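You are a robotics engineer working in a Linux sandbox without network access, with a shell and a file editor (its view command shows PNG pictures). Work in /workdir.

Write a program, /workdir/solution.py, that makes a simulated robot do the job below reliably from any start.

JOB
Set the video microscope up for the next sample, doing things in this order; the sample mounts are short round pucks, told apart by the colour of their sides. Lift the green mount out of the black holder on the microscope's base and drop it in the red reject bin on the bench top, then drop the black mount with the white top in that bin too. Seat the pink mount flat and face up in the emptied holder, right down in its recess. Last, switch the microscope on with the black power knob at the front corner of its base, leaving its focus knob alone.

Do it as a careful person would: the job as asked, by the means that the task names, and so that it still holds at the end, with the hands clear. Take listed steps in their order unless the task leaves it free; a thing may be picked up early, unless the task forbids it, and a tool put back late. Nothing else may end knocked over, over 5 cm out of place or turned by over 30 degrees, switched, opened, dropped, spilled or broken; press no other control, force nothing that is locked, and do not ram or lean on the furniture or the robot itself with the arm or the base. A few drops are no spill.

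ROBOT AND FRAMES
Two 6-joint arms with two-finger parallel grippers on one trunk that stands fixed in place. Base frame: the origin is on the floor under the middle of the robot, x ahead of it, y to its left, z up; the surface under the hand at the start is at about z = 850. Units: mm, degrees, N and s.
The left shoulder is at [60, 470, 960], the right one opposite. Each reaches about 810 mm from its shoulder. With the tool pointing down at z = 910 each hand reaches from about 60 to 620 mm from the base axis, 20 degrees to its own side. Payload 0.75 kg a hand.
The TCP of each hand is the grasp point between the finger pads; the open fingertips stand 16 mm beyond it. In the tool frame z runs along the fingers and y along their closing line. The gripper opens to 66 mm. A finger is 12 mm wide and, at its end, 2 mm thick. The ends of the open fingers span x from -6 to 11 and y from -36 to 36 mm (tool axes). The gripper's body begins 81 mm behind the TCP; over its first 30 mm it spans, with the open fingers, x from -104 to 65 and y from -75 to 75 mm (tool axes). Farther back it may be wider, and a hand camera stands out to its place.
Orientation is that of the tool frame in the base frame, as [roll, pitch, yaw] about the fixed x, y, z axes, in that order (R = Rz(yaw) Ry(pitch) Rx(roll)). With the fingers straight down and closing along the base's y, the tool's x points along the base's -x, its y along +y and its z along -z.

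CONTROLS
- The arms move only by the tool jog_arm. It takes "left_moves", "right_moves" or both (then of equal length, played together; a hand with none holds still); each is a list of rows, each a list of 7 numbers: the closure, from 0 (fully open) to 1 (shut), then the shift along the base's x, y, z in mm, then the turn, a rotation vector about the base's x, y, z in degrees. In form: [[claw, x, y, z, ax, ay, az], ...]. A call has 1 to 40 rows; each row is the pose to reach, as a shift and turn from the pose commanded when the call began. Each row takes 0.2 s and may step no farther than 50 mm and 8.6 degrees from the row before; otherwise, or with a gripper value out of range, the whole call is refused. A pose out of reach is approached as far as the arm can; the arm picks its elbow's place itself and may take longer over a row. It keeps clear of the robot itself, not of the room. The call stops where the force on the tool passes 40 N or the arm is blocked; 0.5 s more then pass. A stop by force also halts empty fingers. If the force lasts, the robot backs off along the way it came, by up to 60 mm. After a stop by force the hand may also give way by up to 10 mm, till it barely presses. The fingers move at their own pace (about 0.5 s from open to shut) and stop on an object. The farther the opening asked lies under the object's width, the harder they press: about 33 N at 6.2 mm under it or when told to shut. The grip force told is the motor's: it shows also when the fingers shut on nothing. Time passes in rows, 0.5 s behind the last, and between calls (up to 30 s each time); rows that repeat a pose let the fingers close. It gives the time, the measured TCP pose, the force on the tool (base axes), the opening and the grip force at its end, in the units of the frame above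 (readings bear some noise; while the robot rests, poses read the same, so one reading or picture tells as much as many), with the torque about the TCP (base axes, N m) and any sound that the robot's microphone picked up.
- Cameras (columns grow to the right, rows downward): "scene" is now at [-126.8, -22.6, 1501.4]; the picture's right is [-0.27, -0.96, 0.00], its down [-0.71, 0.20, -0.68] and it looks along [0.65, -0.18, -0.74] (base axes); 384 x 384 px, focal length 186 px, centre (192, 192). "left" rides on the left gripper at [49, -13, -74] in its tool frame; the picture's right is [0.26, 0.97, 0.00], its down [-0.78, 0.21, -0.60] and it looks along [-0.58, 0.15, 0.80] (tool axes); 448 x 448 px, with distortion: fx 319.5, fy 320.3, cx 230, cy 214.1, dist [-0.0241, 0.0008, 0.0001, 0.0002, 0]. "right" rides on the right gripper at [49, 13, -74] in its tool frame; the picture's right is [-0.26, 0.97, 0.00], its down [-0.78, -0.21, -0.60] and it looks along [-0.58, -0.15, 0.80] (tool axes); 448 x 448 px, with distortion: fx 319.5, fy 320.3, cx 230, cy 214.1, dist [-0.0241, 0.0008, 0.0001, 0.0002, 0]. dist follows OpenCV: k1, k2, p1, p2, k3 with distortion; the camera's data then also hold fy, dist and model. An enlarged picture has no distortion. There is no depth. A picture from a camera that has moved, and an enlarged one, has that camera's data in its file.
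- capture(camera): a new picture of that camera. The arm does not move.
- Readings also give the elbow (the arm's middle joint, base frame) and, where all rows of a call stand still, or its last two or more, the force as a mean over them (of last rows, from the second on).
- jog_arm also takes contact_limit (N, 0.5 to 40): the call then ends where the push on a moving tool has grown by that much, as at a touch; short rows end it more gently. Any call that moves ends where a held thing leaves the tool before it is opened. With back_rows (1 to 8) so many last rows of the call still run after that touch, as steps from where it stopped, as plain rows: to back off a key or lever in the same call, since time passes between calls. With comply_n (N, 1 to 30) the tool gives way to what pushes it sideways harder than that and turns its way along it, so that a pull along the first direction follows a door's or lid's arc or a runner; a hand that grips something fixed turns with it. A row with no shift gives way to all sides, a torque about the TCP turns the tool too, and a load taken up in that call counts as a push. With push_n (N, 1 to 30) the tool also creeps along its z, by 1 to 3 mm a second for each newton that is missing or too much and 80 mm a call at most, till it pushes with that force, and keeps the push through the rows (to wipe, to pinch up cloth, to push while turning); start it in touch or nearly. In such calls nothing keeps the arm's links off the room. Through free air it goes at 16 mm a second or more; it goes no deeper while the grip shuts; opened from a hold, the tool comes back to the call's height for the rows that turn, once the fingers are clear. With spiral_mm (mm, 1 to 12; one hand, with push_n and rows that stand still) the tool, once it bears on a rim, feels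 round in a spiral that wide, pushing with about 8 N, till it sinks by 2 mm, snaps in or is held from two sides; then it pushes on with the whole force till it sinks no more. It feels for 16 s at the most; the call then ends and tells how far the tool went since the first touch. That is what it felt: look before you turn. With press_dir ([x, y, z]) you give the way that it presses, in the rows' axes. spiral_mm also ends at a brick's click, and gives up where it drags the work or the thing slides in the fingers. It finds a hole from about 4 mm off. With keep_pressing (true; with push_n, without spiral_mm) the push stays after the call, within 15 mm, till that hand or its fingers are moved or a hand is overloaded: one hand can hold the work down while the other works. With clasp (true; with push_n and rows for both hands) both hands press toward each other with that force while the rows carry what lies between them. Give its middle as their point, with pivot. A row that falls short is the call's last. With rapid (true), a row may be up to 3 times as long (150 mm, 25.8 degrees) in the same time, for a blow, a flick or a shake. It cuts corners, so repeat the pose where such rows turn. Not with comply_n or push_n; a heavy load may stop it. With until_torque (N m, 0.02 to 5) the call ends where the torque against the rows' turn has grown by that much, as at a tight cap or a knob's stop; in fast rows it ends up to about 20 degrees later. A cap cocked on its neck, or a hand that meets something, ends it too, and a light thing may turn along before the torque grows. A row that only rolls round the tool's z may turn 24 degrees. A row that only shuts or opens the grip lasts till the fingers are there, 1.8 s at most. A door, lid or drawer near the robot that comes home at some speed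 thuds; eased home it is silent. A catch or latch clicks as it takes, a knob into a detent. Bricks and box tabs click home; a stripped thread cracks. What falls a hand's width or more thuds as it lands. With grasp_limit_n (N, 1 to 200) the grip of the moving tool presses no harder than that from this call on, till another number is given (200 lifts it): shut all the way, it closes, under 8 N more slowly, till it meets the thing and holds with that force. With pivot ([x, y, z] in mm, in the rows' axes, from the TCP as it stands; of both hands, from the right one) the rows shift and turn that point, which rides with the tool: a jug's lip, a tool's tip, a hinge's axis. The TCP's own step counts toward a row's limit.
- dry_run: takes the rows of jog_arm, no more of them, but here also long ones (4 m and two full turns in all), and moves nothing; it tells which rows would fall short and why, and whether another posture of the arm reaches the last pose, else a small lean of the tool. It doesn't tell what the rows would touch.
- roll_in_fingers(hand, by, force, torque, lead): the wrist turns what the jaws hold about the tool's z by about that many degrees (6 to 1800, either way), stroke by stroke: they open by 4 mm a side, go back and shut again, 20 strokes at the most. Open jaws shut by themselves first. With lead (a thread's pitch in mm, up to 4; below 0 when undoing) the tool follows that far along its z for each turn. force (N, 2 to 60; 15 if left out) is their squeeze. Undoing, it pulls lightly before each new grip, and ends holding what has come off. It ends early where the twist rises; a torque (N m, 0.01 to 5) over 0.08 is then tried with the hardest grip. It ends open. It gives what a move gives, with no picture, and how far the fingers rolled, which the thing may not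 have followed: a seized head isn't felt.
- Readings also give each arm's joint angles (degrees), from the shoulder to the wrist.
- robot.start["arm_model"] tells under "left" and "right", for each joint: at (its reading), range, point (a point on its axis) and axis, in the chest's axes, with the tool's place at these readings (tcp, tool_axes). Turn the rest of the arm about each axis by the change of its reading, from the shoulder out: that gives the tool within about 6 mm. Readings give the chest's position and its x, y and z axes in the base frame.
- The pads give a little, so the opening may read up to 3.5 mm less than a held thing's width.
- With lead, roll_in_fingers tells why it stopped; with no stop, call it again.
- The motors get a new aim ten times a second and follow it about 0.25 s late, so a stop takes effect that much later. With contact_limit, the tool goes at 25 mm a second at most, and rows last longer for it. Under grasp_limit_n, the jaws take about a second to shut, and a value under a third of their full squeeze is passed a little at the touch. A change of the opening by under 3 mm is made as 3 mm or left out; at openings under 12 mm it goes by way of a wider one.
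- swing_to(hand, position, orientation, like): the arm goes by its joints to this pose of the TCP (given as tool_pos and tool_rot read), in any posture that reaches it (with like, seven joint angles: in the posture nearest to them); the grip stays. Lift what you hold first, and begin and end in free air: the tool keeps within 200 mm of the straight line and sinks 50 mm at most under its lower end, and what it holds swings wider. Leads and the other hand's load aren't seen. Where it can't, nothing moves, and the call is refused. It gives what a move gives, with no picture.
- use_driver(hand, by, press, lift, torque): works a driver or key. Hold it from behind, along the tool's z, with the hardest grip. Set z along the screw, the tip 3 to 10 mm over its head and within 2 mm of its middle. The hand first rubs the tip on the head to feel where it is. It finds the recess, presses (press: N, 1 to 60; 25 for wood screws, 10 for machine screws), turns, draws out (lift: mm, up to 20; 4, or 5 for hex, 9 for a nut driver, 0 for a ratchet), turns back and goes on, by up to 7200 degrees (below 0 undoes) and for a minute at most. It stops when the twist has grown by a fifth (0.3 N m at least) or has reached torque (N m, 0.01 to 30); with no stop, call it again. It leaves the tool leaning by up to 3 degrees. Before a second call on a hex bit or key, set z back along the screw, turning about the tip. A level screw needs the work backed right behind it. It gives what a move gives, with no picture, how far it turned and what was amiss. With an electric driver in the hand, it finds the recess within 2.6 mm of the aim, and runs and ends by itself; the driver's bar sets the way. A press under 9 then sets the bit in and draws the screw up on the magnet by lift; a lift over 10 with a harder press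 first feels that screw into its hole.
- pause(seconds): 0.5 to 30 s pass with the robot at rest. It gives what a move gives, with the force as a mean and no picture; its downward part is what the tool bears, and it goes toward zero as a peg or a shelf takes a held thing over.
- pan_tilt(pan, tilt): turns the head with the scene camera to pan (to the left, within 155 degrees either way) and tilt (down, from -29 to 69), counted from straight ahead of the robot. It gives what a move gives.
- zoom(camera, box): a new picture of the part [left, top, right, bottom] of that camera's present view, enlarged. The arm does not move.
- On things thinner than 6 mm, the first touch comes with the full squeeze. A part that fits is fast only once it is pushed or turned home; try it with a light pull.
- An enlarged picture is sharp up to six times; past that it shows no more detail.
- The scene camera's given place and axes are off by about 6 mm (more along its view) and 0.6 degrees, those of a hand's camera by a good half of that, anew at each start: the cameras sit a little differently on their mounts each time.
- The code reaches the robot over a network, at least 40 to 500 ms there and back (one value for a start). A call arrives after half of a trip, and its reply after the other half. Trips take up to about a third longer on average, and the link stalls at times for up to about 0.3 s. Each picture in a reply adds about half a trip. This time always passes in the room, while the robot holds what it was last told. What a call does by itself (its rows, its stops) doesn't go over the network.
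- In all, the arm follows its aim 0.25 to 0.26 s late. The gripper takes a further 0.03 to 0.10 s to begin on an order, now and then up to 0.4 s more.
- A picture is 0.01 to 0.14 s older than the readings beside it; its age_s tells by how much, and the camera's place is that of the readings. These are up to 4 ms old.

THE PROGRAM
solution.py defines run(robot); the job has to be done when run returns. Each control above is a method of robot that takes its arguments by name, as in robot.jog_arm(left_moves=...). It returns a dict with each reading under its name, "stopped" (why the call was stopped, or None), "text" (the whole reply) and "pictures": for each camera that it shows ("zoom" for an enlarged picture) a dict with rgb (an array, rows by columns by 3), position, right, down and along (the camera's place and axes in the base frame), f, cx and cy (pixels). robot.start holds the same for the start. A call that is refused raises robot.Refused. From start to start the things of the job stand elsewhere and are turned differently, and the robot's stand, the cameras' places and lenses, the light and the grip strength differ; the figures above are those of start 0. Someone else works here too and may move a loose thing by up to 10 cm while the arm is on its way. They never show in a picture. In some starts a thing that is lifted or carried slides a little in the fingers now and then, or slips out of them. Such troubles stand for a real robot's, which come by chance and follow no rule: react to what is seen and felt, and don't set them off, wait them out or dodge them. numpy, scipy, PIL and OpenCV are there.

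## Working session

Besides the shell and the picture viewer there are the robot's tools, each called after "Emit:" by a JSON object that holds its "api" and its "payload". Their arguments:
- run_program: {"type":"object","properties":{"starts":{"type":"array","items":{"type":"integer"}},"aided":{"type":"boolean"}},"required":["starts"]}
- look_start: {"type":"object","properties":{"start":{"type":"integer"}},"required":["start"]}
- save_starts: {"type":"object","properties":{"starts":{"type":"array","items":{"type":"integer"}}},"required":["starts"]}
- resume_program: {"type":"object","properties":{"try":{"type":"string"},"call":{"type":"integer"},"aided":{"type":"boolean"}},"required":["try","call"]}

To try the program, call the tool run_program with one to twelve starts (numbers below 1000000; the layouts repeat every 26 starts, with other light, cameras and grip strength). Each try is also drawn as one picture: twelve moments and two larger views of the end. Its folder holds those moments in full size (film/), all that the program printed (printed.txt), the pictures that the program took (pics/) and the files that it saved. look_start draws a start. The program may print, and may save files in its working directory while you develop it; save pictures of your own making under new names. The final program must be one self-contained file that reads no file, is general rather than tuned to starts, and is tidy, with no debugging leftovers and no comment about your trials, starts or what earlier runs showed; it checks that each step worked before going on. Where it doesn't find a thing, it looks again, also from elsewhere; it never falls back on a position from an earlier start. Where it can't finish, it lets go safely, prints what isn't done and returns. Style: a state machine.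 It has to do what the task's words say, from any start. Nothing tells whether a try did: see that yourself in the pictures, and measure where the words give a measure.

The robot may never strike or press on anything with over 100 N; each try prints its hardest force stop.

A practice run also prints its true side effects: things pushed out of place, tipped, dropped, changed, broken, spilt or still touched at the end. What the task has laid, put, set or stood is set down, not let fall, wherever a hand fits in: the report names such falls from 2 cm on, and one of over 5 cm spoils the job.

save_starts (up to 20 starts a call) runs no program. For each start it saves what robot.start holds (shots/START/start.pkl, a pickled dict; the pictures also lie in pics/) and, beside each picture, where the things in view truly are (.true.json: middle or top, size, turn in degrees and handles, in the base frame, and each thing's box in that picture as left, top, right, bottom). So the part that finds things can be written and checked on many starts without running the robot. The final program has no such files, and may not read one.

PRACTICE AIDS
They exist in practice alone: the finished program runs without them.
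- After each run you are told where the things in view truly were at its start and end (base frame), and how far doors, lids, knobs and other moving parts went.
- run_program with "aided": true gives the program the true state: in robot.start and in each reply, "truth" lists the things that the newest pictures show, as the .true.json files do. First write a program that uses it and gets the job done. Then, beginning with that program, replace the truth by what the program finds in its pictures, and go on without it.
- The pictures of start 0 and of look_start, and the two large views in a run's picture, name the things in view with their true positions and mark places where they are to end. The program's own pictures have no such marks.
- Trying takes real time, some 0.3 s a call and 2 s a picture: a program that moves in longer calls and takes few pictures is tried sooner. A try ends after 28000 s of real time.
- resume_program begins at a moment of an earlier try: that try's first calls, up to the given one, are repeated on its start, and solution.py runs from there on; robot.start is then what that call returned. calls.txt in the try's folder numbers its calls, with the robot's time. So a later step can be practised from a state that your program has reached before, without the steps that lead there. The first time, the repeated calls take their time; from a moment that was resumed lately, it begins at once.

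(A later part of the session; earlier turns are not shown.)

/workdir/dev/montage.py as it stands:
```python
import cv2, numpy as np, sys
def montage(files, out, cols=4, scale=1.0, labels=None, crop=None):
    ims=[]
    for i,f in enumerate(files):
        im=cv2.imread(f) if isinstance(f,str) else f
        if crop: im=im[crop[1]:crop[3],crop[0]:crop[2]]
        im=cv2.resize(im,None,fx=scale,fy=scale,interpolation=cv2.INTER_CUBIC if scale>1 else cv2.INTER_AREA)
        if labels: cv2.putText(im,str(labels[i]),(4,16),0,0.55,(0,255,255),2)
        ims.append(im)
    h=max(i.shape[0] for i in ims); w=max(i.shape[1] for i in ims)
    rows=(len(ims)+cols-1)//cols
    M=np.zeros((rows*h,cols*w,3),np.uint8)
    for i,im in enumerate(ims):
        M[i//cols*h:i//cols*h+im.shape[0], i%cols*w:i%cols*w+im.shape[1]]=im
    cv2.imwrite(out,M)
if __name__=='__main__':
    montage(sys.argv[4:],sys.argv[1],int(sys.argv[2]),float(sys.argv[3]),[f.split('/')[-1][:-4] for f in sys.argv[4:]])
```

```bash
cd /workdir; ls -R runs/003_start19; cat runs/003_start19/calls.txt; head -c 600 runs/003_start19/printed.txt; python3 dev/montage.py dev/m.png 3 1.3 runs/003_start19/pics/*zoom*.png
```

```text
runs/003_start19:
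calls.txt
film
film.png
pics
printed.txt
solution.py

runs/003_start19/film:
00_0s.png
01_0s.png
02_0s.png
03_0s.png
04_0s.png
05_0s.png
06_1s.png
07_1s.png
08_1s.png
09_1s.png
10_1s.png
11_1s.png

runs/003_start19/pics:
000_left.json
000_left.png
000_right.json
000_right.png
000_scene.json
000_scene.png
001_zoom.json
001_zoom.png
002_zoom.json
002_zoom.png
003_zoom.json
003_zoom.png
004_zoom.json
004_zoom.png
005_zoom.json
005_zoom.png
1 0.0 s zoom
2 0.3 s zoom
3 0.4 s zoom
4 0.5 s zoom
5 0.6 s zoom
['Refused', 'start']
[{'name': 'rough mount', 'centre': [690.0, 180.0, 904.0], 'size': [37.0, 37.0, 26.0], 'yaw': 0.0, 'tilt': 0, 'foot_top_z': [891.0, 917.0]}, {'name': 'rough mount', 'centre': [424.0, -4.0, 863.0], 'size': [37.0, 37.0, 26.0], 'yaw': -49.0, 'tilt': 0, 'foot_top_z': [850.0, 876.0]}, {'name': 'polished mount', 'centre': [551.0, -64.0, 863.0], 'size': [37.0, 37.0, 26.0], 'yaw': 96.0, 'tilt': 0, 'foot_top_z': [850.0, 876.0]}, {'name': 'video microscope stage', 'top': [690.0, 180.0, 891.0], 'size': [44.0, 44.0], 'yaw': -90.0}, {'name': 'video microscope power switch', 'centre': [5
```

View /workdir/dev/m.png

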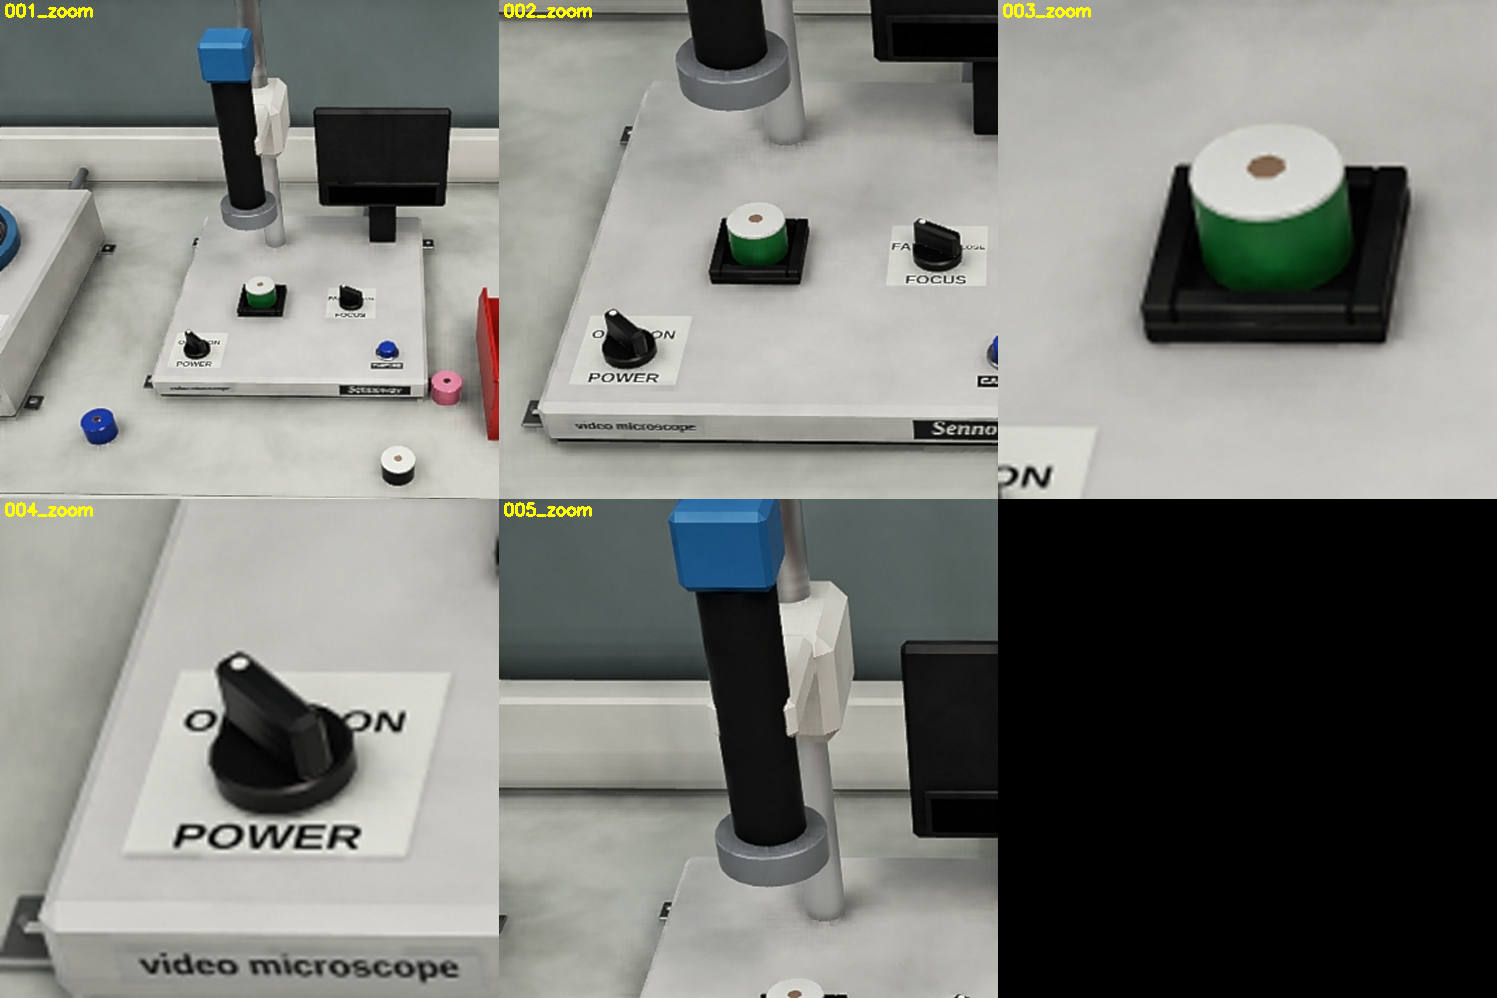

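View /workdir/runs/003_start19/film.png

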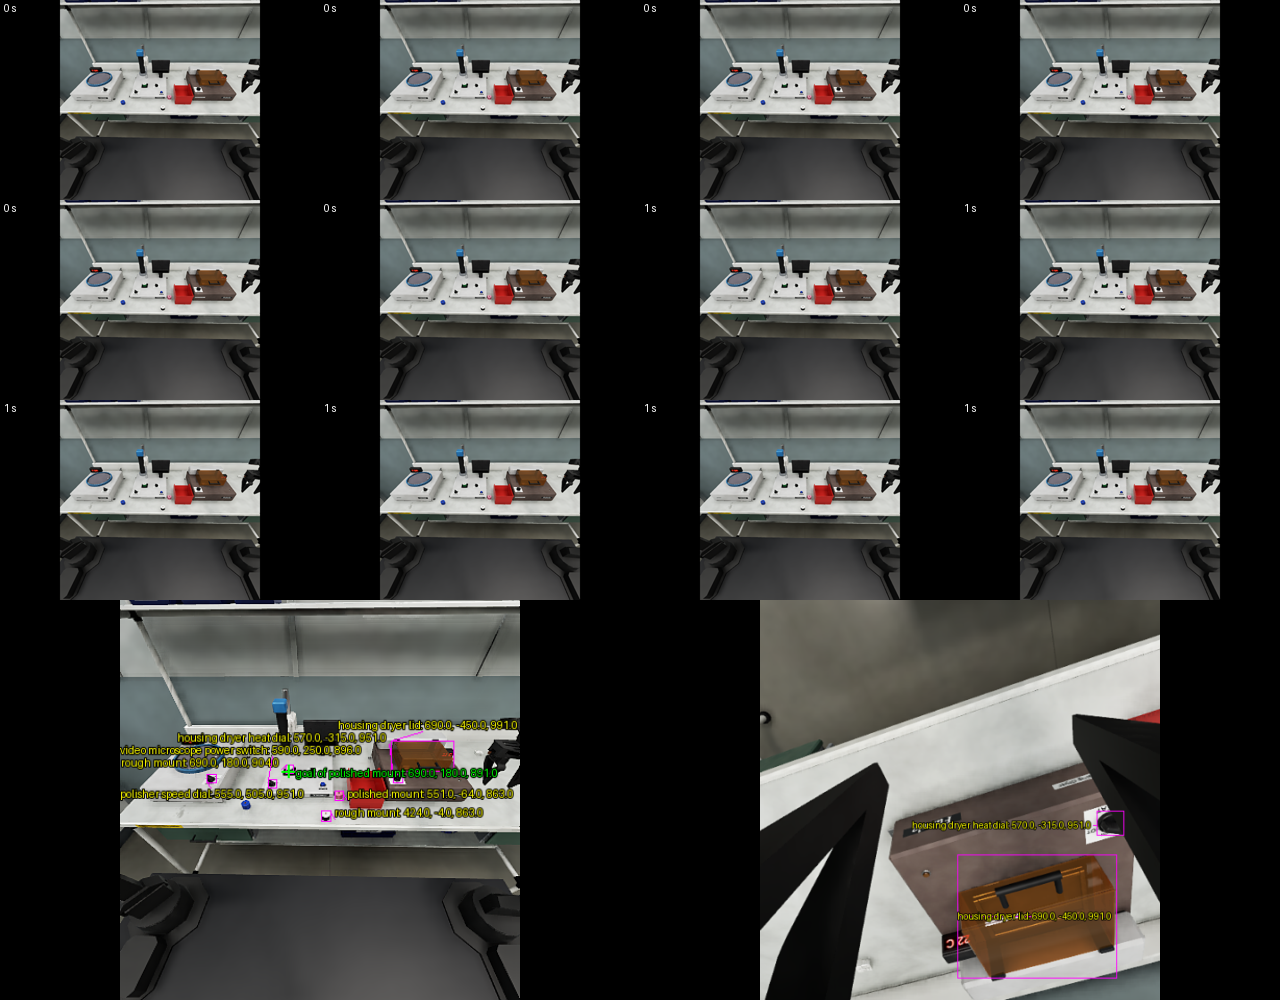

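```bash
cd /workdir; cat > dev/kin.py <<'E'
import numpy as np, pickle
from scipy.spatial.transform import Rotation as Rot
def fk_model(m,q,chest=np.array([0,0,960.])):
    R=np.eye(3); t=np.zeros(3)
    pts=[]
    for i in range(7):
        a=np.array(m['axis'][i]); p=np.array(m['point'][i])
        pts.append(R@p+t+chest)
        if np.linalg.norm(a)<.5: continue
        Ri=Rot.from_rotvec(a/np.linalg.norm(a)*np.radians(q[i]-m['at'][i])).as_matrix()
        t=t+R@(p-Ri@p); R=R@Ri
    return R@np.array(m['tcp'])+t+chest, R@np.array(m['tool_axes']).T, pts
if __name__=='__main__':
    np.set_printoptions(precision=2,suppress=True)
    for s in (0,5,19):
        d=pickle.load(open(f'shots/{s}/start.pkl','rb'))
        for h in ('left','right'):
            m=d['arm_model'][h]
            p,R,pts=fk_model(m,[0]*7)
            print(h,p,R.ravel(),np.array(pts).ravel())
            p,R,pts=fk_model(m,[0,0,0,90,0,0,0])
            print(h,p,R.ravel(),np.array(pts).ravel())
E
python3 dev/kin.py
cat > solution.py <<'E'
import numpy as np
from scipy.spatial.transform import Rotation as Rot
def proj(p,X):
    d=np.array(X,float)-p['position']
    z=d@p['along']
    return p['cx']+p['f']*(d@p['right'])/z, p['cy']+p['f']*(d@p['down'])/z
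def rpy(x,z):
    x=np.array(x,float);z=np.array(z,float); z/=np.linalg.norm(z); x-=z*(x@z); x/=np.linalg.norm(x)
    return Rot.from_matrix(np.c_[x,np.cross(z,x),z]).as_euler('xyz',degrees=True).tolist()
def run(robot):
    p=robot.start['pictures']['scene']
    P=np.array([330,-20,1150.])
    up=-p['down']
    for x,z in ((-up,[0,1,0]),(-p['along'],[0,1,0]),(p['along'],[0,1,0])):
        try:
            r=robot.swing_to(hand='right',position=P.tolist(),orientation=rpy(x,z))
        except robot.Refused as e:
            print('refused',e); continue
        print(r['text'])
        u,v=proj(p,P+[0,-100,0]); h=48
        robot.zoom(camera='scene',box=[u-h,v-h,u+h,v+h])
    r=robot.jog_arm(right_moves=[[0.5,0,0,10,0,0,0]]*4)
    print(r['text'], r.keys(), r['pictures'].keys())
    r=robot.jog_arm(right_moves=[[1,0,0,0,0,0,0]]*4)
    print(r['text'])
    r=robot.dry_run(right_moves=[[1,0,0,0,0,0,0],[1,500,0,0,0,0,0]])
    print(r)
    r=robot.pause(seconds=0.5)
    print(r)
    r=robot.pan_tilt(pan=0,tilt=45)
    print(r['text'],r['pictures'].keys())
    r=robot.capture(camera='right')
    print(r['text'],r.keys())
E
```

```text
left [ 119.44  470.03 1759.83] [ 1.  0. -0. -0.  1. -0.  0.  0.  1.] [  60.    470.    911.9    60.    470.    960.     60.    470.    960.
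  119.54  470.04 1259.99  119.55  469.99 1459.97  119.52  470.01 1560.02
  119.49  469.96 1664.83]
left [ 619.38  469.99 1260.09] [ 0.  0.  1. -0.  1. -0. -1. -0.  0.] [  60.    470.    911.9    60.    470.    960.     60.    470.    960.
  119.54  470.04 1259.99  319.52  469.97 1259.98  419.58  469.99 1260.01
  524.38  469.93 1260.04]
right [ 119.4  -469.94 1759.67] [ 1. -0. -0.  0.  1.  0.  0. -0.  1.] [  60.   -470.    912.     60.   -470.    960.     60.   -470.    960.
  119.54 -470.   1259.95  119.55 -470.05 1459.96  119.49 -469.96 1559.96
  119.5  -470.02 1664.77]
right [ 619.26 -469.92 1260.09] [ 0. -0.  1.  0.  1.  0. -1.  0.  0.] [  60.   -470.    912.     60.   -470.    960.     60.   -470.    960.
  119.54 -470.   1259.95  319.56 -470.04 1259.95  419.55 -469.95 1260.
  524.36 -470.01 1260.  ]
left [ 119.49  470.   1759.86] [ 1.  0. -0. -0.  1.  0.  0. -0.  1.] [  60.    470.    912.     60.    470.    960.     60.    470.    960.
  119.57  469.97 1260.03  119.53  470.05 1459.99  119.54  470.02 1560.04
  119.52  470.03 1664.85]
left [ 619.39  469.97 1260.11] [ 0.  0.  1. -0.  1. -0. -1. -0.  0.] [  60.    470.    912.     60.    470.    960.     60.    470.    960.
  119.57  469.97 1260.03  319.53  470.04 1260.07  419.58  470.01 1260.06
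  524.38  470.01 1260.08]
right [ 119.45 -469.97 1759.82] [ 1. -0. -0.  0.  1. -0.  0.  0.  1.] [  60.   -470.    911.9    60.   -470.    960.     60.   -470.    960.
  119.53 -470.05 1260.01  119.6  -469.96 1459.97  119.56 -470.03 1560.01
  119.54 -469.96 1664.81]
right [ 619.33 -469.94 1260.09] [ 0. -0.  1.  0.  1.  0. -1.  0.  0.] [  60.   -470.    911.9    60.   -470.    960.     60.   -470.    960.
  119.53 -470.05 1260.01  319.48 -469.95 1259.94  419.52 -470.01 1259.98
  524.33 -469.93 1260.01]
left [ 119.43  470.05 1759.7 ] [ 1.  0. -0. -0.  1.  0.  0. -0.  1.] [  60.    470.    912.     60.    470.    960.     60.    470.    960.
  119.55  470.   1259.95  119.47  469.95 1459.97  119.52  470.04 1559.93
  119.54  470.05 1664.67]
left [ 619.29  470.   1260.07] [ 0. -0.  1. -0.  1. -0. -1. -0.  0.] [  60.    470.    912.     60.    470.    960.     60.    470.    960.
  119.55  470.   1259.95  319.56  469.93 1260.03  419.53  470.01 1259.98
  524.26  470.   1259.96]
right [ 119.48 -469.99 1759.79] [ 1. -0. -0.  0.  1. -0.  0.  0.  1.] [  60.   -470.    911.9    60.   -470.    960.     60.   -470.    960.
  119.58 -470.03 1260.01  119.57 -470.03 1459.99  119.56 -469.99 1559.98
  119.54 -469.98 1664.78]
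right [ 619.36 -469.98 1260.11] [ 0.  0.  1.  0.  1.  0. -1.  0.  0.] [  60.   -470.    911.9    60.   -470.    960.     60.   -470.    960.
  119.58 -470.03 1260.01  319.57 -470.03 1260.02  419.56 -469.98 1260.03
  524.36 -469.97 1260.05]
```

Emit:
{"api": "run_program", "payload": {"starts": [19], "aided": true}}

```text
start 19: the program ran to its end; ended at 14 s after 12 calls; force stops 0; side effects: none; picture: runs/005_start19/film.png
truly, at the start (base frame, mm): rough mount middle [690.0, 180.0, 904.0], turned 0.0 degrees; rough mount middle [424.0, -4.0, 863.0], turned -49.0 degrees; polished mount middle [551.0, -64.0, 863.0], turned 96.0 degrees; video microscope stage top [690.0, 180.0, 891.0], turned -90.0 degrees; video microscope power switch middle [590.0, 250.0, 896.0], turned to 0.0 degrees (shut 0.0, open 90.0); housing dryer heat dial middle [570.0, -315.0, 951.0], turned to 0.0 degrees (shut 0.0, open 120.0); polisher speed dial middle [555.0, 505.0, 951.0], turned to 0.0 degrees (shut 0.0, open 120.0); housing dryer lid middle [690.0, -450.0, 991.0], turned to -0.0 degrees (shut 0.0, open 85.0)
truly, at the end (base frame, mm): rough mount middle [690.0, 180.0, 904.0], turned 0.0 degrees; rough mount middle [424.0, -4.0, 863.0], turned -49.0 degrees; polished mount middle [551.0, -64.0, 863.0], turned 96.0 degrees; video microscope stage top [690.0, 180.0, 891.0], turned -90.0 degrees; video microscope power switch middle [590.0, 250.0, 896.0], turned to 0.0 degrees (shut 0.0, open 90.0); video microscope capture button middle [590.0, 10.0, 892.0], slid to -0.0 (shut 0.0, open 5.0); reject bin middle [580.0, -180.0, 900.0], turned 90.0 degrees; housing dryer heat dial middle [570.0, -315.0, 951.0], turned to 0.0 degrees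 (shut 0.0, open 120.0); polisher speed dial middle [555.0, 505.0, 951.0], turned to 0.0 degrees (shut 0.0, open 120.0); video microscope focus dial middle [690.0, 60.0, 896.0], turned to 0.0 degrees (shut 0.0, open 120.0)
truly, parts that move: video microscope power switch turns from 0 (shut) to 90 (open) degrees: 0 at the start, 0 to 0 on the way, 0 at the end; housing dryer heat dial turns from 0 (shut) to 120 (open) degrees: 0 at the start, 0 to 0 on the way, 0 at the end; polisher speed dial turns from 0 (shut) to 120 (open) degrees: 0 at the start, 0 to 0 on the way, 0 at the end; housing dryer lid turns from 0 (shut) to 85 (open) degrees: -0 at the start, -0 to -0 on the way, -0 at the end; video microscope focus dial turns from 0 (shut) to 120 (open) degrees: 0 at the start, 0 to 0 on the way, 0 at the end; video microscope capture button slides from 0 (shut) to 5 (open) mm: -0 at the start, -0 to -0 on the way, -0 at the end
6.0], 'yaw': 0.0, 'tilt': 0, 'foot_top_z': [891.0, 917.0]}, {'name': 'rough mount', 'centre': [424.0, -4.0, 863.0], 'size': [37.0, 37.0, 26.0], 'yaw': -49.0, 'tilt': 0, 'foot_top_z': [850.0, 876.0]}, {'name': 'polished mount', 'centre': [551.0, -64.0, 863.0], 'size': [37.0, 37.0, 26.0], 'yaw': 96.0, 'tilt': 0, 'foot_top_z': [850.0, 876.0]}, {'name': 'video microscope stage', 'top': [690.0, 180.0, 891.0], 'size': [44.0, 44.0], 'yaw': -90.0}, {'name': 'video microscope power switch', 'centre': [590.0, 250.0, 896.0], 'handles': [[590.0, 250.0, 904.0]], 'moves': 'turns', 'axis': [0.0, 0.0, -1.0], 'pivot': [590.0, 250.0, 885.0], 'now': 0.0, 'shut_open': [0.0, 90.0]}, {'name': 'video microscope capture button', 'centre': [590.0, 10.0, 892.0], 'handles': [[590.0, 10.0, 898.0]], 'moves': 'slides', 'axis': [0.0, 0.0, -1.0], 'now': -0.0, 'shut_open':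 [0.0, 5.0]}, {'name': 'reject bin', 'centre': [580.0, -180.0, 900.0], 'size': [140.0, 210.0, 100.0], 'yaw': 90.0, 'tilt': 0, 'foot_top_z': [850.0, 950.0]}, {'name': 'housing dryer heat dial', 'centre': [570.0, -315.0, 951.0], 'handles': [[570.0, -315.0, 959.0]], 'moves': 'turns', 'axis': [0.0, 0.0, -1.0], 'pivot': [570.0, -315.0, 940.0], 'now': 0.0, 'shut_open': [0.0, 120.0]}, {'name': 'polisher speed dial', 'centre': [555.0, 505.0, 951.0], 'handles': [[555.0, 505.0, 959.0]], 'moves': 'turns', 'axis': [0.0, 0.0, -1.0], 'pivot': [555.0, 505.0, 940.0], 'now': 0.0, 'shut_open': [0.0, 120.0]}, {'name': 'video microscope focus dial', 'centre': [690.0, 60.0, 896.0], 'handles': [[690.0, 60.0, 904.0]], 'moves': 'turns', 'axis': [0.0, 0.0, -1.0], 'pivot': [690.0, 60.0, 885.0], 'now': 0.0, 'shut_open': [0.0, 120.0]}], 'pictures': {}}
t: 13.6
left_tool_pos: [227.8, 680.0, 1131.1]
left_tool_rot: [-178.9, -0.9, -179.9]
left_contact_force: [-1.7, -0.9, -0.3]
left_torque: [0.04, -0.03, 0.05]
left_gripper_width: 66.0
left_grasp_force: 0.1
left_joint angles: [-51.4, -14.8, 0.0, 92.2, 0.0, 104.0, -51.3]
left_elbow: [48.2, 454.9, 1265.1]
right_tool_pos: [330.9, -18.5, 1147.1]
right_tool_rot: [-91.7, 46.1, -1.0]
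right_contact_force: [-1.5, -1.4, -1.4]
right_torque: [-0.13, -0.06, -0.23]
right_gripper_width: 0.0
right_grasp_force: 25.7
right_joint angles: [42.8, 5.5, 0.0, 104.3, 105.9, 49.9, -159.1]
right_elbow: [124.7, -410.2, 1252.9]
chest position: [0.0, -0.0, 960.1]
chest axes: [[1.0, 0.0, 0.0], [0.0, 1.0, 0.0], [0.0, 0.0, 1.0]]
head pan, tilt: [0.1, 45.0] dict_keys([])
taken dict_keys(['stopped', 'text', 'taken', 'truth', 'pictures'])
```

```bash
cd /workdir; cat runs/005_start19/calls.txt; grep -v '^left\|^chest\|^head' runs/005_start19/printed.txt | cut -c1-700 | head -70; ls runs/005_start19/pics; python3 dev/montage.py dev/m.png 3 1.3 runs/005_start19/pics/*zoom*.png runs/005_start19/pics/00[1-9]*right.png runs/005_start19/pics/01*right.png
```

```text
1 3.0 s swing_to
2 3.2 s zoom
3 5.2 s swing_to
4 5.2 s zoom
5 8.3 s swing_to
6 8.4 s zoom
7 9.8 s jog_arm
8 11.4 s jog_arm
9 11.5 s dry_run
10 12.5 s pause
11 13.6 s pan_tilt
12 13.7 s capture
t: 3.0
right_tool_pos: [330.2, -20.8, 1148.2]
right_tool_rot: [90.3, 44.8, -179.4]
right_contact_force: [2.3, 0.1, 5.2]
right_torque: [0.1, -0.04, 0.4]
right_gripper_width: 66.0
right_grasp_force: 0.1
right_joint angles: [42.6, 5.4, 0.0, 104.9, 107.1, 50.9, -71.1]
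right_elbow: [124.1, -410.8, 1253.1]
t: 5.2
right_tool_pos: [330.9, -20.0, 1145.7]
right_tool_rot: [90.7, -45.2, 179.6]
right_contact_force: [-0.2, -2.5, 3.1]
right_torque: [0.12, 0.0, 0.19]
right_gripper_width: 66.0
right_grasp_force: 0.1
right_joint angles: [42.7, 5.5, 0.0, 105.1, 107.5, 50.5, 18.3]
right_elbow: [124.7, -410.2, 1252.9]
t: 8.3
right_tool_pos: [330.4, -19.4, 1144.3]
right_tool_rot: [-90.8, 45.8, -0.6]
right_contact_force: [1.0, 0.9, 3.3]
right_torque: [0.01, 0.04, 0.03]
right_gripper_width: 66.0
right_grasp_force: 0.1
right_joint angles: [42.9, 5.5, 0.0, 105.2, 107.5, 50.2, -161.1]
right_elbow: [124.7, -410.2, 1252.9]
t: 9.8
right_tool_pos: [330.5, -18.8, 1144.8]
right_tool_rot: [-92.1, 46.4, -1.3]
right_contact_force: [-5.9, -5.4, -6.1]
right_mean force: [-5.17, -6.07, -5.75]
right_torque: [0.25, 0.06, 0.32]
right_gripper_width: 33.0
right_grasp_force: 0.0
right_joint angles: [42.9, 5.5, 0.0, 104.6, 105.9, 49.8, -159.1]
right_elbow: [124.7, -410.2, 1252.9]
right joints allow a turn about the tool's z of: [330.0, -10.0]
t: 11.4
right_tool_pos: [330.8, -18.5, 1146.7]
right_tool_rot: [-91.8, 46.2, -1.1]
right_contact_force: [-3.8, -1.0, -3.2]
right_mean force: [-5.69, -4.16, -3.71]
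right_torque: [-0.14, -0.02, -0.28]
right_gripper_width: 0.0
right_grasp_force: 26.3
right_joint angles: [42.9, 5.5, 0.0, 104.3, 105.9, 49.9, -159.1]
right_elbow: [124.7, -410.2, 1252.9]
right joints allow a turn about the tool's z of: [330.0, -10.0]
{'stopped': None, 'text': 'right hand would fall short: row 2 (row 2: the arm is stretched; short by 254.0 mm and 0.0 degrees; no clear posture reaches the last pose from here)', 'right hand would fall short': 'row 2 (row 2: the arm is stretched; short by 254.0 mm and 0.0 degrees; no clear posture reaches the last pose from here)', 'truth': [{'name': 'rough mount', 'centre': [690.0, 180.0, 904.0], 'size': [37.0, 37.0, 26.0], 'yaw': 0.0, 'tilt': 0, 'foot_top_z': [891.0, 917.0]}, {'name': 'rough mount', 'centre': [424.0, -4.0, 863.0], 'size': [37.0, 37.0, 26.0], 'yaw': -49.0, 'tilt': 0, 'foot_top_z': [850.0, 876.0]}, {'name': 'polished mount', 'centre': [551.0, -64.0, 863.0], 'size': [37.0, 37
{'stopped': None, 'text': 't: 12.5\nleft_tool_pos: [227.8, 680.0, 1131.1]\nleft_tool_rot: [-178.9, -0.9, -179.9]\nleft_contact_force: [-0.6, -1.1, -1.9]\nleft_mean force: [-0.72, -1.19, -1.45]\nleft_torque: [0.09, -0.05, 0.03]\nleft_gripper_width: 66.0\nleft_grasp_force: 0.1\nleft_joint angles: [-51.4, -14.8, 0.0, 92.2, 0.0, 104.0, -51.3]\nleft_elbow: [48.2, 454.9, 1265.1]\nright_tool_pos: [330.8, -18.5, 1146.9]\nright_tool_rot: [-91.7, 46.2, -1.0]\nright_contact_force: [-2.8, -1.1, -2.7]\nright_mean force: [-3.19, -1.38, -2.04]\nright_torque: [-0.14, -0.03, -0.29]\nright_gripper_width: 0.0\nright_grasp_force: 26.0\nright_joint angles: [42.8, 5.5, 0.0, 104.3, 105.9, 49.9, -159.1]\nright_elbo
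t: 13.6
right_tool_pos: [330.9, -18.5, 1147.1]
right_tool_rot: [-91.7, 46.1, -1.0]
right_contact_force: [-1.5, -1.4, -1.4]
right_torque: [-0.13, -0.06, -0.23]
right_gripper_width: 0.0
right_grasp_force: 25.7
right_joint angles: [42.8, 5.5, 0.0, 104.3, 105.9, 49.9, -159.1]
right_elbow: [124.7, -410.2, 1252.9]
taken dict_keys(['stopped', 'text', 'taken', 'truth', 'pictures'])
000_left.json
000_left.png
000_right.json
000_right.png
000_scene.json
000_scene.png
002_zoom.json
002_zoom.png
005_zoom.json
005_zoom.png
007_zoom.json
007_zoom.png
014_right.json
014_right.png[ WARN:0@0.029] global loadsave.cpp:275 findDecoder imread_('runs/005_start19/pics/00[1-9]*right.png'): can't open/read file: check file path/integrity
Traceback (most recent call last):
  File "/workdir/dev/montage.py", line 17, in <module>
    montage(sys.argv[4:],sys.argv[1],int(sys.argv[2]),float(sys.argv[3]),[f.split('/')[-1][:-4] for f in sys.argv[4:]])
    ~~~~~~~^^^^^^^^^^^^^^^^^^^^^^^^^^^^^^^^^^^^^^^^^^^^^^^^^^^^^^^^^^^^^^^^^^^^^^^^^^^^^^^^^^^^^^^^^^^^^^^^^^^^^^^^^^^^
  File "/workdir/dev/montage.py", line 7, in montage
    im=cv2.resize(im,None,fx=scale,fy=scale,interpolation=cv2.INTER_CUBIC if scale>1 else cv2.INTER_AREA)
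cv2.error: OpenCV(4.12.0) /io/opencv/modules/imgproc/src/resize.cpp:4208: error: (-215:Assertion failed) !ssize.empty() in function 'resize'
```

View /workdir/dev/m.png

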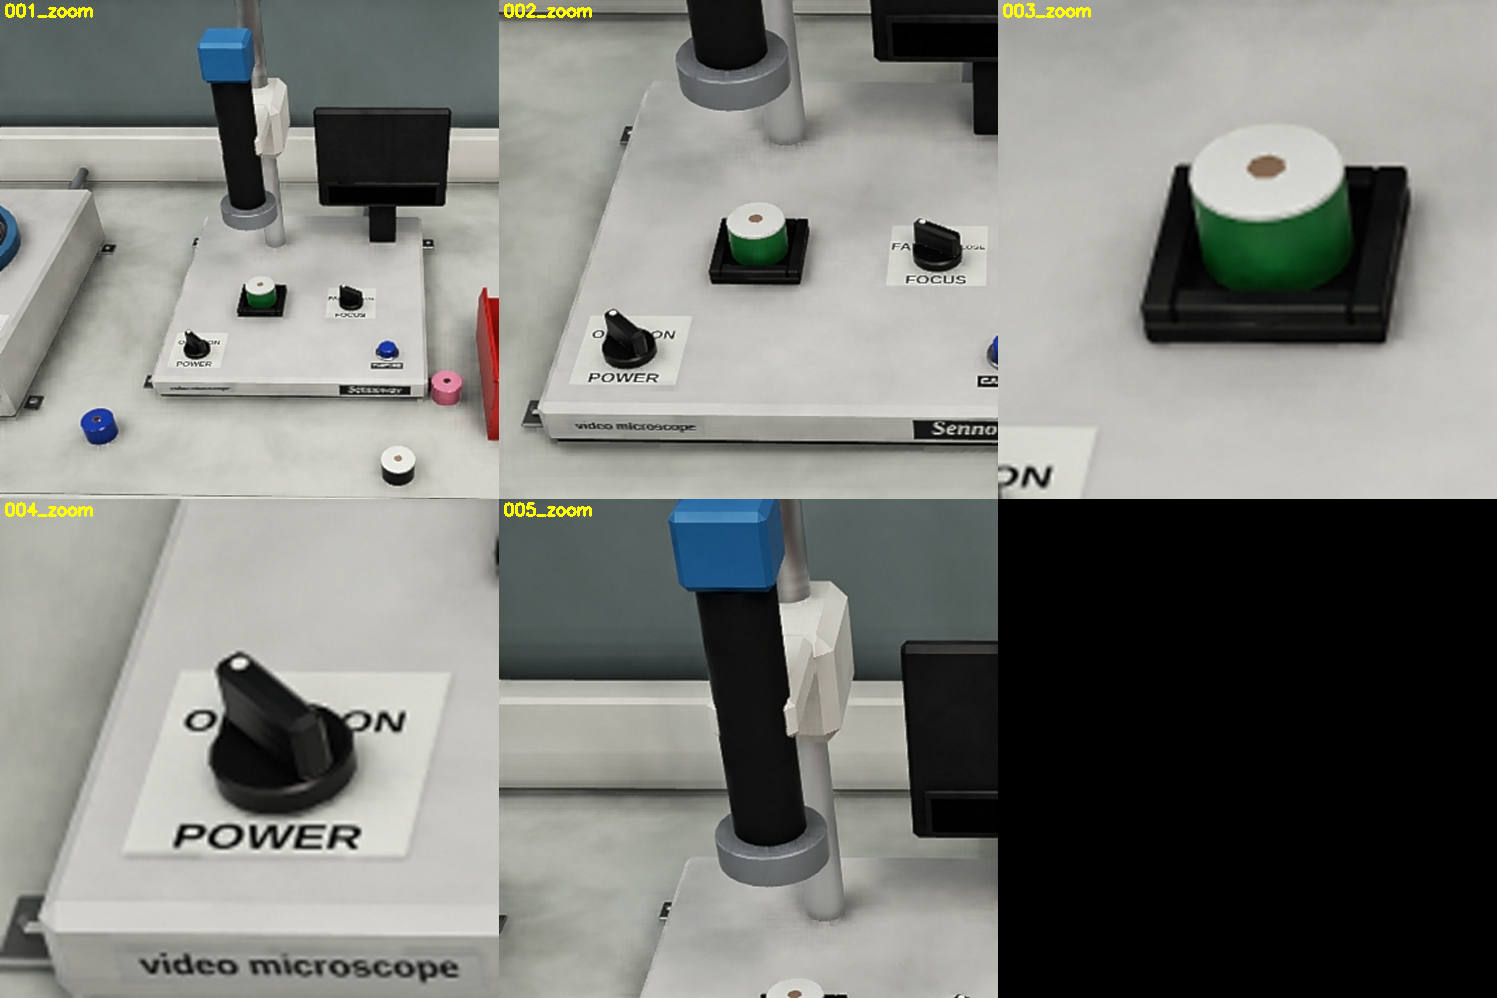

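```bash
cd /workdir; cat > dev/grid.py <<'E'
import cv2, json, numpy as np, sys
sys.path.insert(0,'dev')
from montage import montage
from scipy.spatial.transform import Rotation as Rot
def load(f):
    j=json.load(open(f[:-4]+'.json')); j={k:(np.array(v) if isinstance(v,list) else v) for k,v in j.items()}
    j['rgb']=cv2.imread(f)[:,:,::-1].copy(); return j
def proj(p,X):
    d=np.array(X,float)-p['position']; z=d@p['along']
    return np.array([p['cx']+p['f']*(d@p['right'])/z, p['cy']+p['f']*(d@p['down'])/z])
if __name__=='__main__':
  ims=[]
  for f,P,E,ax in (('002',[330.2,-20.8,1148.2],[90.3,44.8,-179.4],0),('005',[330.9,-20.0,1145.7],[90.7,-45.2,179.6],1),('007',[330.4,-19.4,1144.3],[-90.8,45.8,-0.6],1)):
    p=load(f'runs/005_start19/pics/{f}_zoom.png'); R=Rot.from_euler('xyz',E,degrees=True).as_matrix()
    im=p['rgb'][:,:,::-1].astype(float)/255
    im=cv2.resize((im**0.55*255).astype(np.uint8),None,fx=2,fy=2,interpolation=cv2.INTER_CUBIC)
    for a in range(-120,81,20):
        for z in range(-240,21,20):
            v=np.zeros(3); v[ax]=a; v[2]=z
            u=proj(p,P+R@v)*2
            cv2.circle(im,tuple(np.round(u).astype(int)),3 if (a%100==0 and z%100==0) else 1,(0,0,255) if a==0 or z==0 else (0,255,255),-1)
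    ims.append(im)
  ims.append(cv2.resize(cv2.imread('runs/005_start19/pics/014_right.png'),None,fx=1.7,fy=1.7))
  montage(ims,'dev/m.png',2,1.0)
E
python3 dev/grid.py
```

```text
(no output)
```

View /workdir/dev/m.png

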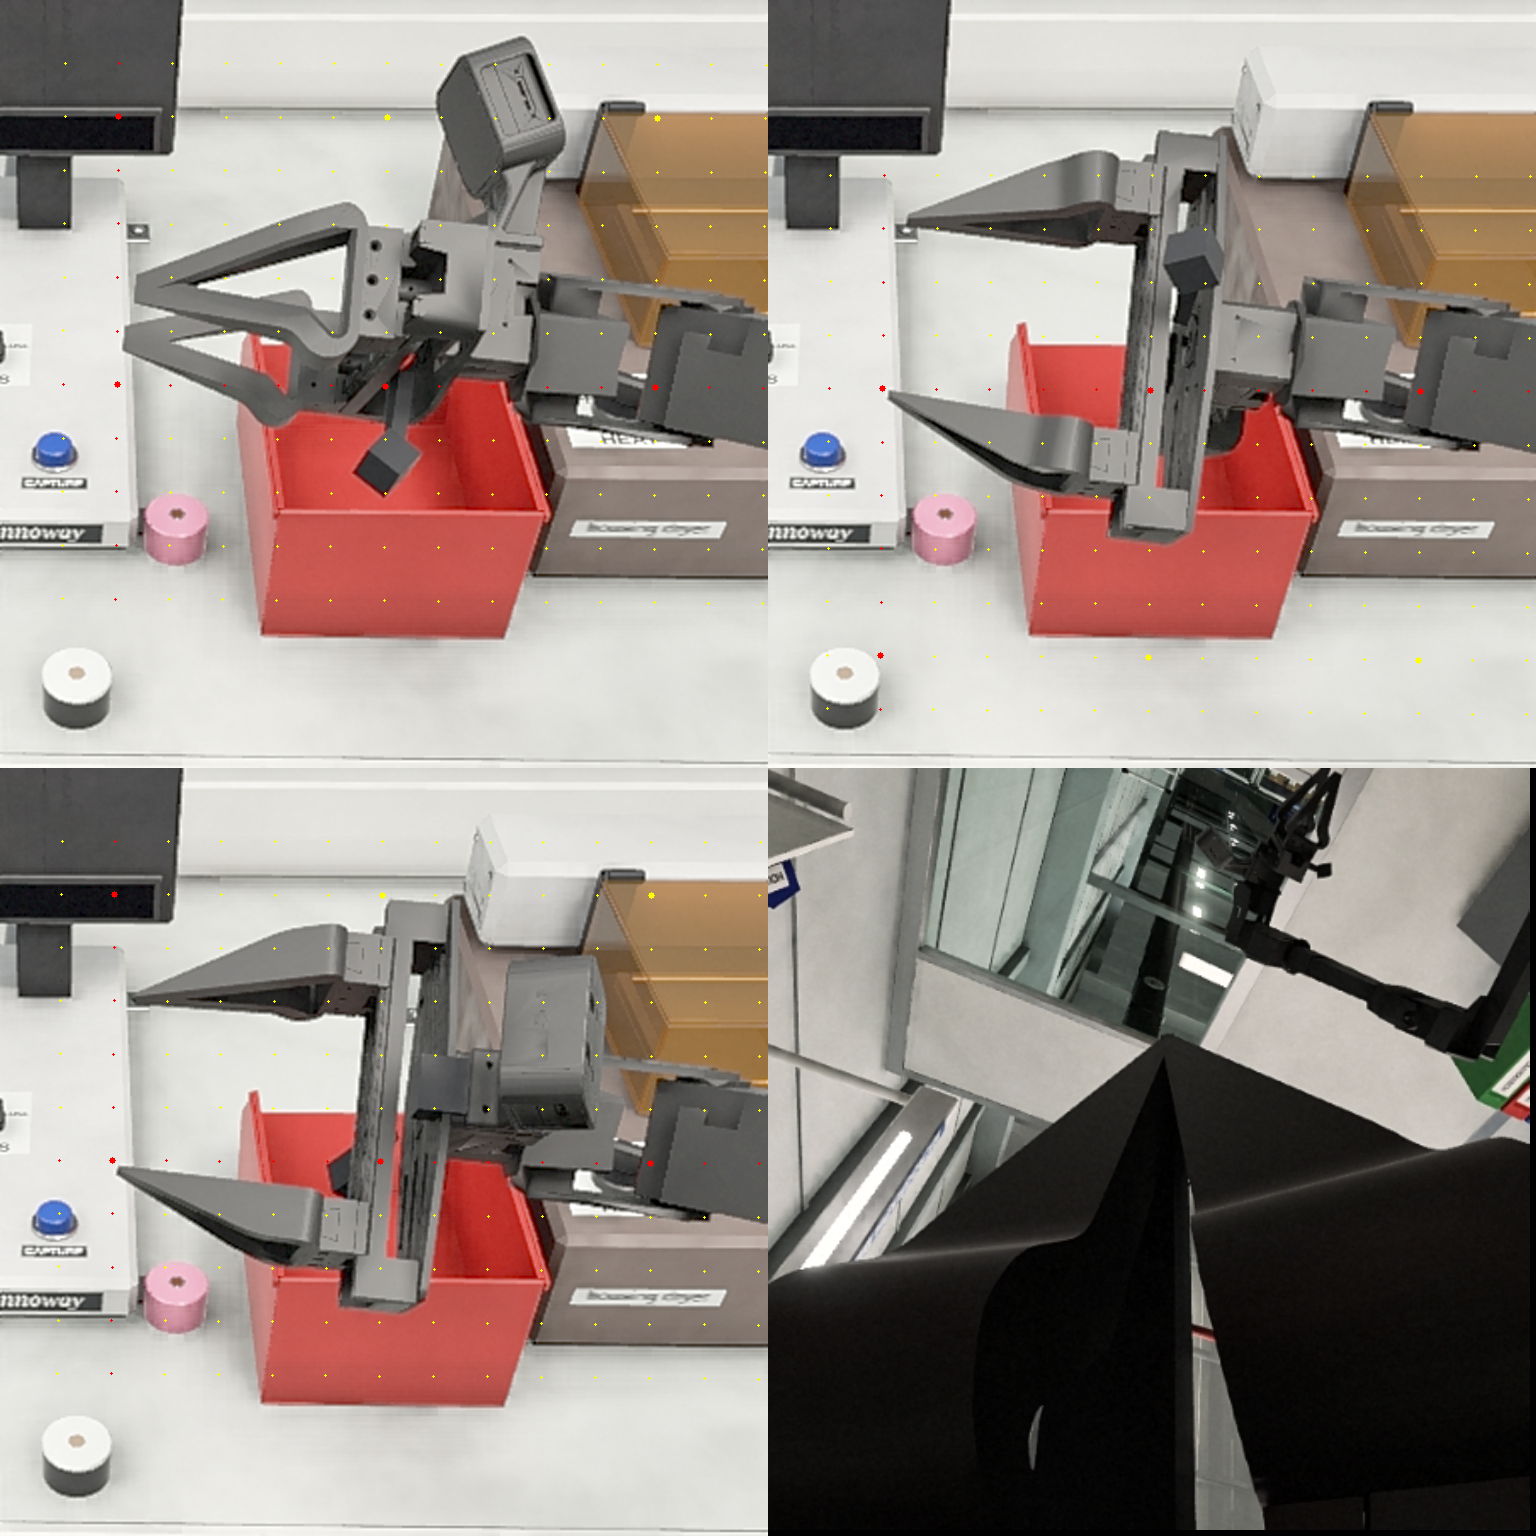

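```bash
cd /workdir; cat runs/005_start19/pics/002_zoom.json; echo; python3 -c "
import sys; sys.path.insert(0,'dev')
from grid import *
p=load('runs/005_start19/pics/002_zoom.png')
print(proj(p,[551,-64,876])*2, proj(p,[424,-4,876])*2, proj(p,[590,10,898])*2, proj(p,[330.2,-20.8,1148.2])*2)
"; cat runs/005_start19/pics/014_right.json; ls runs/005_start19/film
```

```text
{"position": [-121.7, 1.7, 1504.6], "right": [0.0201, -0.9998, 0.0], "down": [-0.7095, -0.0143, -0.7046], "along": [0.7044, 0.0142, -0.7097], "f": 764.9, "cx": 16.0, "cy": 284.8, "age_s": 0.039}
[163.84773339 513.95401579] [ 62.70446556 672.42869684] [ 41.86030796 442.12071574] [116.61383594 384.22997508]
{"position": [355.3, -92.9, 1105.2], "right": [-0.8744, -0.0144, -0.4849], "down": [-0.3866, -0.5833, 0.7144], "along": [-0.2932, 0.8121, 0.5045], "f": 319.5, "cx": 230.0, "cy": 214.1, "fy": 320.3, "dist": [-0.0241, 0.0008, 0.0001, 0.0002, 0], "model": "radial", "age_s": 0.029}00_0s.png
01_0s.png
02_5s.png
03_5s.png
04_5s.png
05_5s.png
06_11s.png
07_11s.png
08_11s.png
09_11s.png
10_14s.png
11_14s.png
```

```bash
cd /workdir; cat > dev/ik.py <<'E'
import numpy as np
from scipy.spatial.transform import Rotation as Rot
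def Rz(a): a=np.radians(a); c,s=np.cos(a),np.sin(a); return np.array([[c,-s,0],[s,c,0],[0,0,1.]])
def Ry(a): a=np.radians(a); c,s=np.cos(a),np.sin(a); return np.array([[c,0,s],[0,1,0],[-s,0,c]])
U=np.array([59.55,0,300]); F=300.; T=199.8
def fk(h,q):
    s=1 if h=='right' else -1
    S=np.array([60,-470*s,960.])
    R=Rz(s*q[0])@Ry(q[1]); E=S+R@U
    R=R@Ry(q[2]); W=E+R[:,2]*F
    R=R@Rz(s*q[3])@Ry(q[4])@Rz(s*q[5])
    return W+T*R[:,2],R
def ik(h,p,R):
    s=1 if h=='right' else -1
    S=np.array([60,-470*s,960.])
    W=p-T*R[:,2]-S
    az=np.degrees(np.arctan2(W[1],W[0])); r=np.hypot(W[0],W[1]); d=np.linalg.norm(W); u=np.linalg.norm(U)
    c=(d*d-u*u-F*F)/(2*u*F)
    if abs(c)>1: return None,d
    b=np.degrees(np.arctan2(U[0],U[2])); e=np.degrees(np.arccos(c))
    q2=np.degrees(np.arctan2(r,W[2]))-np.degrees(np.arctan2(F*np.sin(np.radians(e)),u+F*c))-b
    q3=e+b
    M=(Rz(az)@Ry(q2+q3)).T@R
    q5=np.degrees(np.arccos(M[2,2])); q4=np.degrees(np.arctan2(M[1,2],M[0,2])); q6=np.degrees(np.arctan2(M[2,1],-M[2,0]))
    if abs(q4)>90: q4-=180*np.sign(q4); q5=-q5; q6=(q6+360)%360-180
    return np.array([s*az,q2,q3,s*q4,q5,s*q6]),d
def tool(az,th): return Rz(az)@Ry(180-th)
if __name__=='__main__':
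    np.set_printoptions(precision=0,suppress=True)
    print(fk('right',[42.8, 5.5, 104.3, 105.9, 49.9, -159.1])[0])
    for xy in [(590,-20),(590,30),(640,-20),(640,30),(640,130),(590,180),(690,180),(590,280),(690,280),(740,230)]:
        for h,azs in (('left',(-20,-10)),('right',(20,35))):
            o=''
            for az in azs:
                R=tool(az,60); q,d=ik(h,np.array([*xy,912.])-8*R[:,2],R)
                if d<600: o+=f'   az {az} d {d:.0f} {q}'
            if o: print(xy,h,o)
E
python3 dev/ik.py
```

```text
[ 331.  -19. 1147.]
(590, -20) left    az -20 d 563 [ 50.  52.  55. -58.  31.  70.]   az -10 d 581 [ 52.  57.  44. -58.  44.  73.]
(590, -20) right    az 20 d 533 [ 47.  45.  68. -67.  25.  80.]   az 35 d 519 [ 42.  42.  73. -51.   8.  54.]
(590, 30) left    az -20 d 526 [ 46.  43.  71. -70.  24.  82.]   az -10 d 543 [ 49.  47.  64. -67.  36.  85.]
(590, 30) right    az 20 d 571 [ 51.  54.  51. -56.  32.  67.]   az 35 d 554 [ 46.  49.  59. -39.  15.  43.]
(640, -20) left    az -20 d 596 [ 46.  63.  32. -42.  35.  50.]
(640, -20) right    az 20 d 568 [ 43.  53.  52. -51.  26.  60.]   az 35 d 557 [ 39.  50.  57. -15.  13.  16.]
(640, 30) left    az -20 d 561 [ 43.  51.  55. -53.  25.  62.]   az -10 d 577 [ 45.  55.  47. -56.  37.  70.]
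(640, 30) right    az 35 d 590 [ 43.  60.  38. -17.  23.  19.]
(640, 130) left    az -20 d 499 [ 34.  38.  80. -79.  12.  86.]   az -10 d 511 [ 37.  40.  76. -76.  24.  89.]
(590, 180) left    az -20 d 431 [ 32.  27. 101.  56. -13. -49.]   az -10 d 441 [ 36.  29.  98.  81. -23. -66.]
(690, 180) left    az -20 d 517 [ 26.  42.  74. -50.   7.  53.]   az -10 d 524 [ 30.  43.  71. -67.  18.  77.]
(590, 280) left    az -20 d 387 [ 20.  21. 112.  -2. -13.   1.]   az -10 d 391 [ 24.  21. 111.  48. -17. -39.]
(690, 280) left    az -20 d 482 [ 16.  35.  86. -75.  -4.  73.]   az -10 d 483 [ 19.  35.  85.  86.  -8. -81.]
(740, 230) left    az -20 d 544 [19. 47. 63.  4. 10. -4.]   az -10 d 547 [ 23.  48.  62. -46.  15.  51.]
```

```bash
cd /workdir; cat > dev/explib.py <<'E'
import pickle
class Arm:
    def __init__(s,robot,h):
        s.robot=robot; s.h=h; s.read(robot.start); s.cp=s.p.copy(); s.cR=s.R.copy(); s.claw=0.
    def read(s,r):
        s.r=r; h=s.h
        s.p=np.array(r[h+'_tool_pos']); s.R=Rot.from_euler('xyz',r[h+'_tool_rot'],degrees=True).as_matrix()
        s.q=np.delete(np.array(r[h+'_joint angles']),2); s.f=np.array(r[h+'_contact_force']); s.w=r[h+'_gripper_width']
    def move(s,p,R=None,claw=None,step=30,astep=7,hold=0,**kw):
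        R=s.cR if R is None else R
        if claw is not None: s.claw=claw
        d=np.array(p)-s.cp; w=Rot.from_matrix(R@s.cR.T).as_rotvec(degrees=True)
        n=int(max(1,np.ceil(np.linalg.norm(d)/step),np.ceil(np.linalg.norm(w)/astep)))
        n=min(n,40-hold)
        rows=[[s.claw,*(d*k/n),*(w*k/n)] for k in range(1,n+1)]
        rows+=[rows[-1]]*hold
        r=s.robot.jog_arm(**{s.h+'_moves':[[float(x) for x in row] for row in rows]},**kw)
        s.read(r); s.cp=np.array(p,float); s.cR=R
        if r['stopped']: print('STOP',r['stopped'])
        return r
    def swing(s,p,R):
        q,_=ik(s.h,np.array(p),R)
        r=s.robot.swing_to(hand=s.h,position=[float(x) for x in p],orientation=Rot.from_matrix(R).as_euler('xyz',degrees=True).tolist(),like=np.insert(q,2,0).tolist())
        s.read(r); s.cp=np.array(p,float); s.cR=R
        if r['stopped']: print('STOP',r['stopped'])
    def pause(s,t): s.read(s.robot.pause(seconds=t))
    def rep(s,tag):
        qc,_=ik(s.h,s.cp,s.cR)
        print(tag,s.r['t'],'err',s.p-s.cp,'rot',Rot.from_matrix(s.R@s.cR.T).as_rotvec(degrees=True),'dq',s.q-qc,'f',s.f,'q',s.q.round())
np.set_printoptions(precision=1,suppress=True,linewidth=200)
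E
python3 - <<'E'
src=open('/workdir/dev/ik.py').read().split("if __name__")[0].replace("    if abs(q4)>90: q4-=180*np.sign(q4); q5=-q5; q6=(q6+360)%360-180\n","")
open('/workdir/dev/expbase.py','w').write(src+open('/workdir/dev/explib.py').read())
E
cat dev/expbase.py > solution.py; cat >> solution.py <<'E'
def run(robot):
    T={t['name']:t for t in robot.start['truth']}
    H=np.array(T['video microscope stage']['top'])+[0,0,21]
    a=Arm(robot,'left')
    a.move([380,300,1130]); a.rep('a')
    a.move([450,250,1050],tool(0,0)); a.rep('b'); robot.capture(camera='left')
    R=tool(0,60)
    a.move(H+[-160,0,100],R); a.rep('c'); robot.capture(camera='left')
    for i in range(3): a.pause(1); a.rep('pause')
    P=H+[-120,0,60]
    a.move(P,R); a.rep('d'); robot.capture(camera='left')
    a.pause(2); a.rep('pause')
    for d in ([0,0,3],[0,0,3],[0,0,3],[0,0,-3],[0,0,-3],[0,0,-3],[0,3,0],[0,3,0],[0,3,0],[0,-3,0],[0,-3,0],[0,-3,0],[3,0,0],[3,0,0],[3,0,0],[-3,0,0],[-3,0,0],[-3,0,0]):
        P=P+d; a.move(P); a.rep(str(d))
    for i in range(4): a.pause(2); a.rep('pause')
    P=P+[0,20,0]; a.move(P,hold=10); a.rep('hold')
    a.move(P,hold=10); a.rep('hold')
    a.move(P,hold=10); a.rep('hold')
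    P=P+[0,-20,0]; a.move(P,step=1); a.rep('slow')
    a.move(H+[-80,0,35],R); a.rep('e'); robot.capture(camera='left')
    p=robot.start['pictures']['scene']
    d=H+[-100,0,60]-p['position']; u=p['cx']+p['f']*(d@p['right'])/(d@p['along']); v=p['cy']+p['f']*(d@p['down'])/(d@p['along'])
    robot.zoom(camera='scene',box=[u-40,v-40,u+40,v+40])
E
```

```text
(no output)
```

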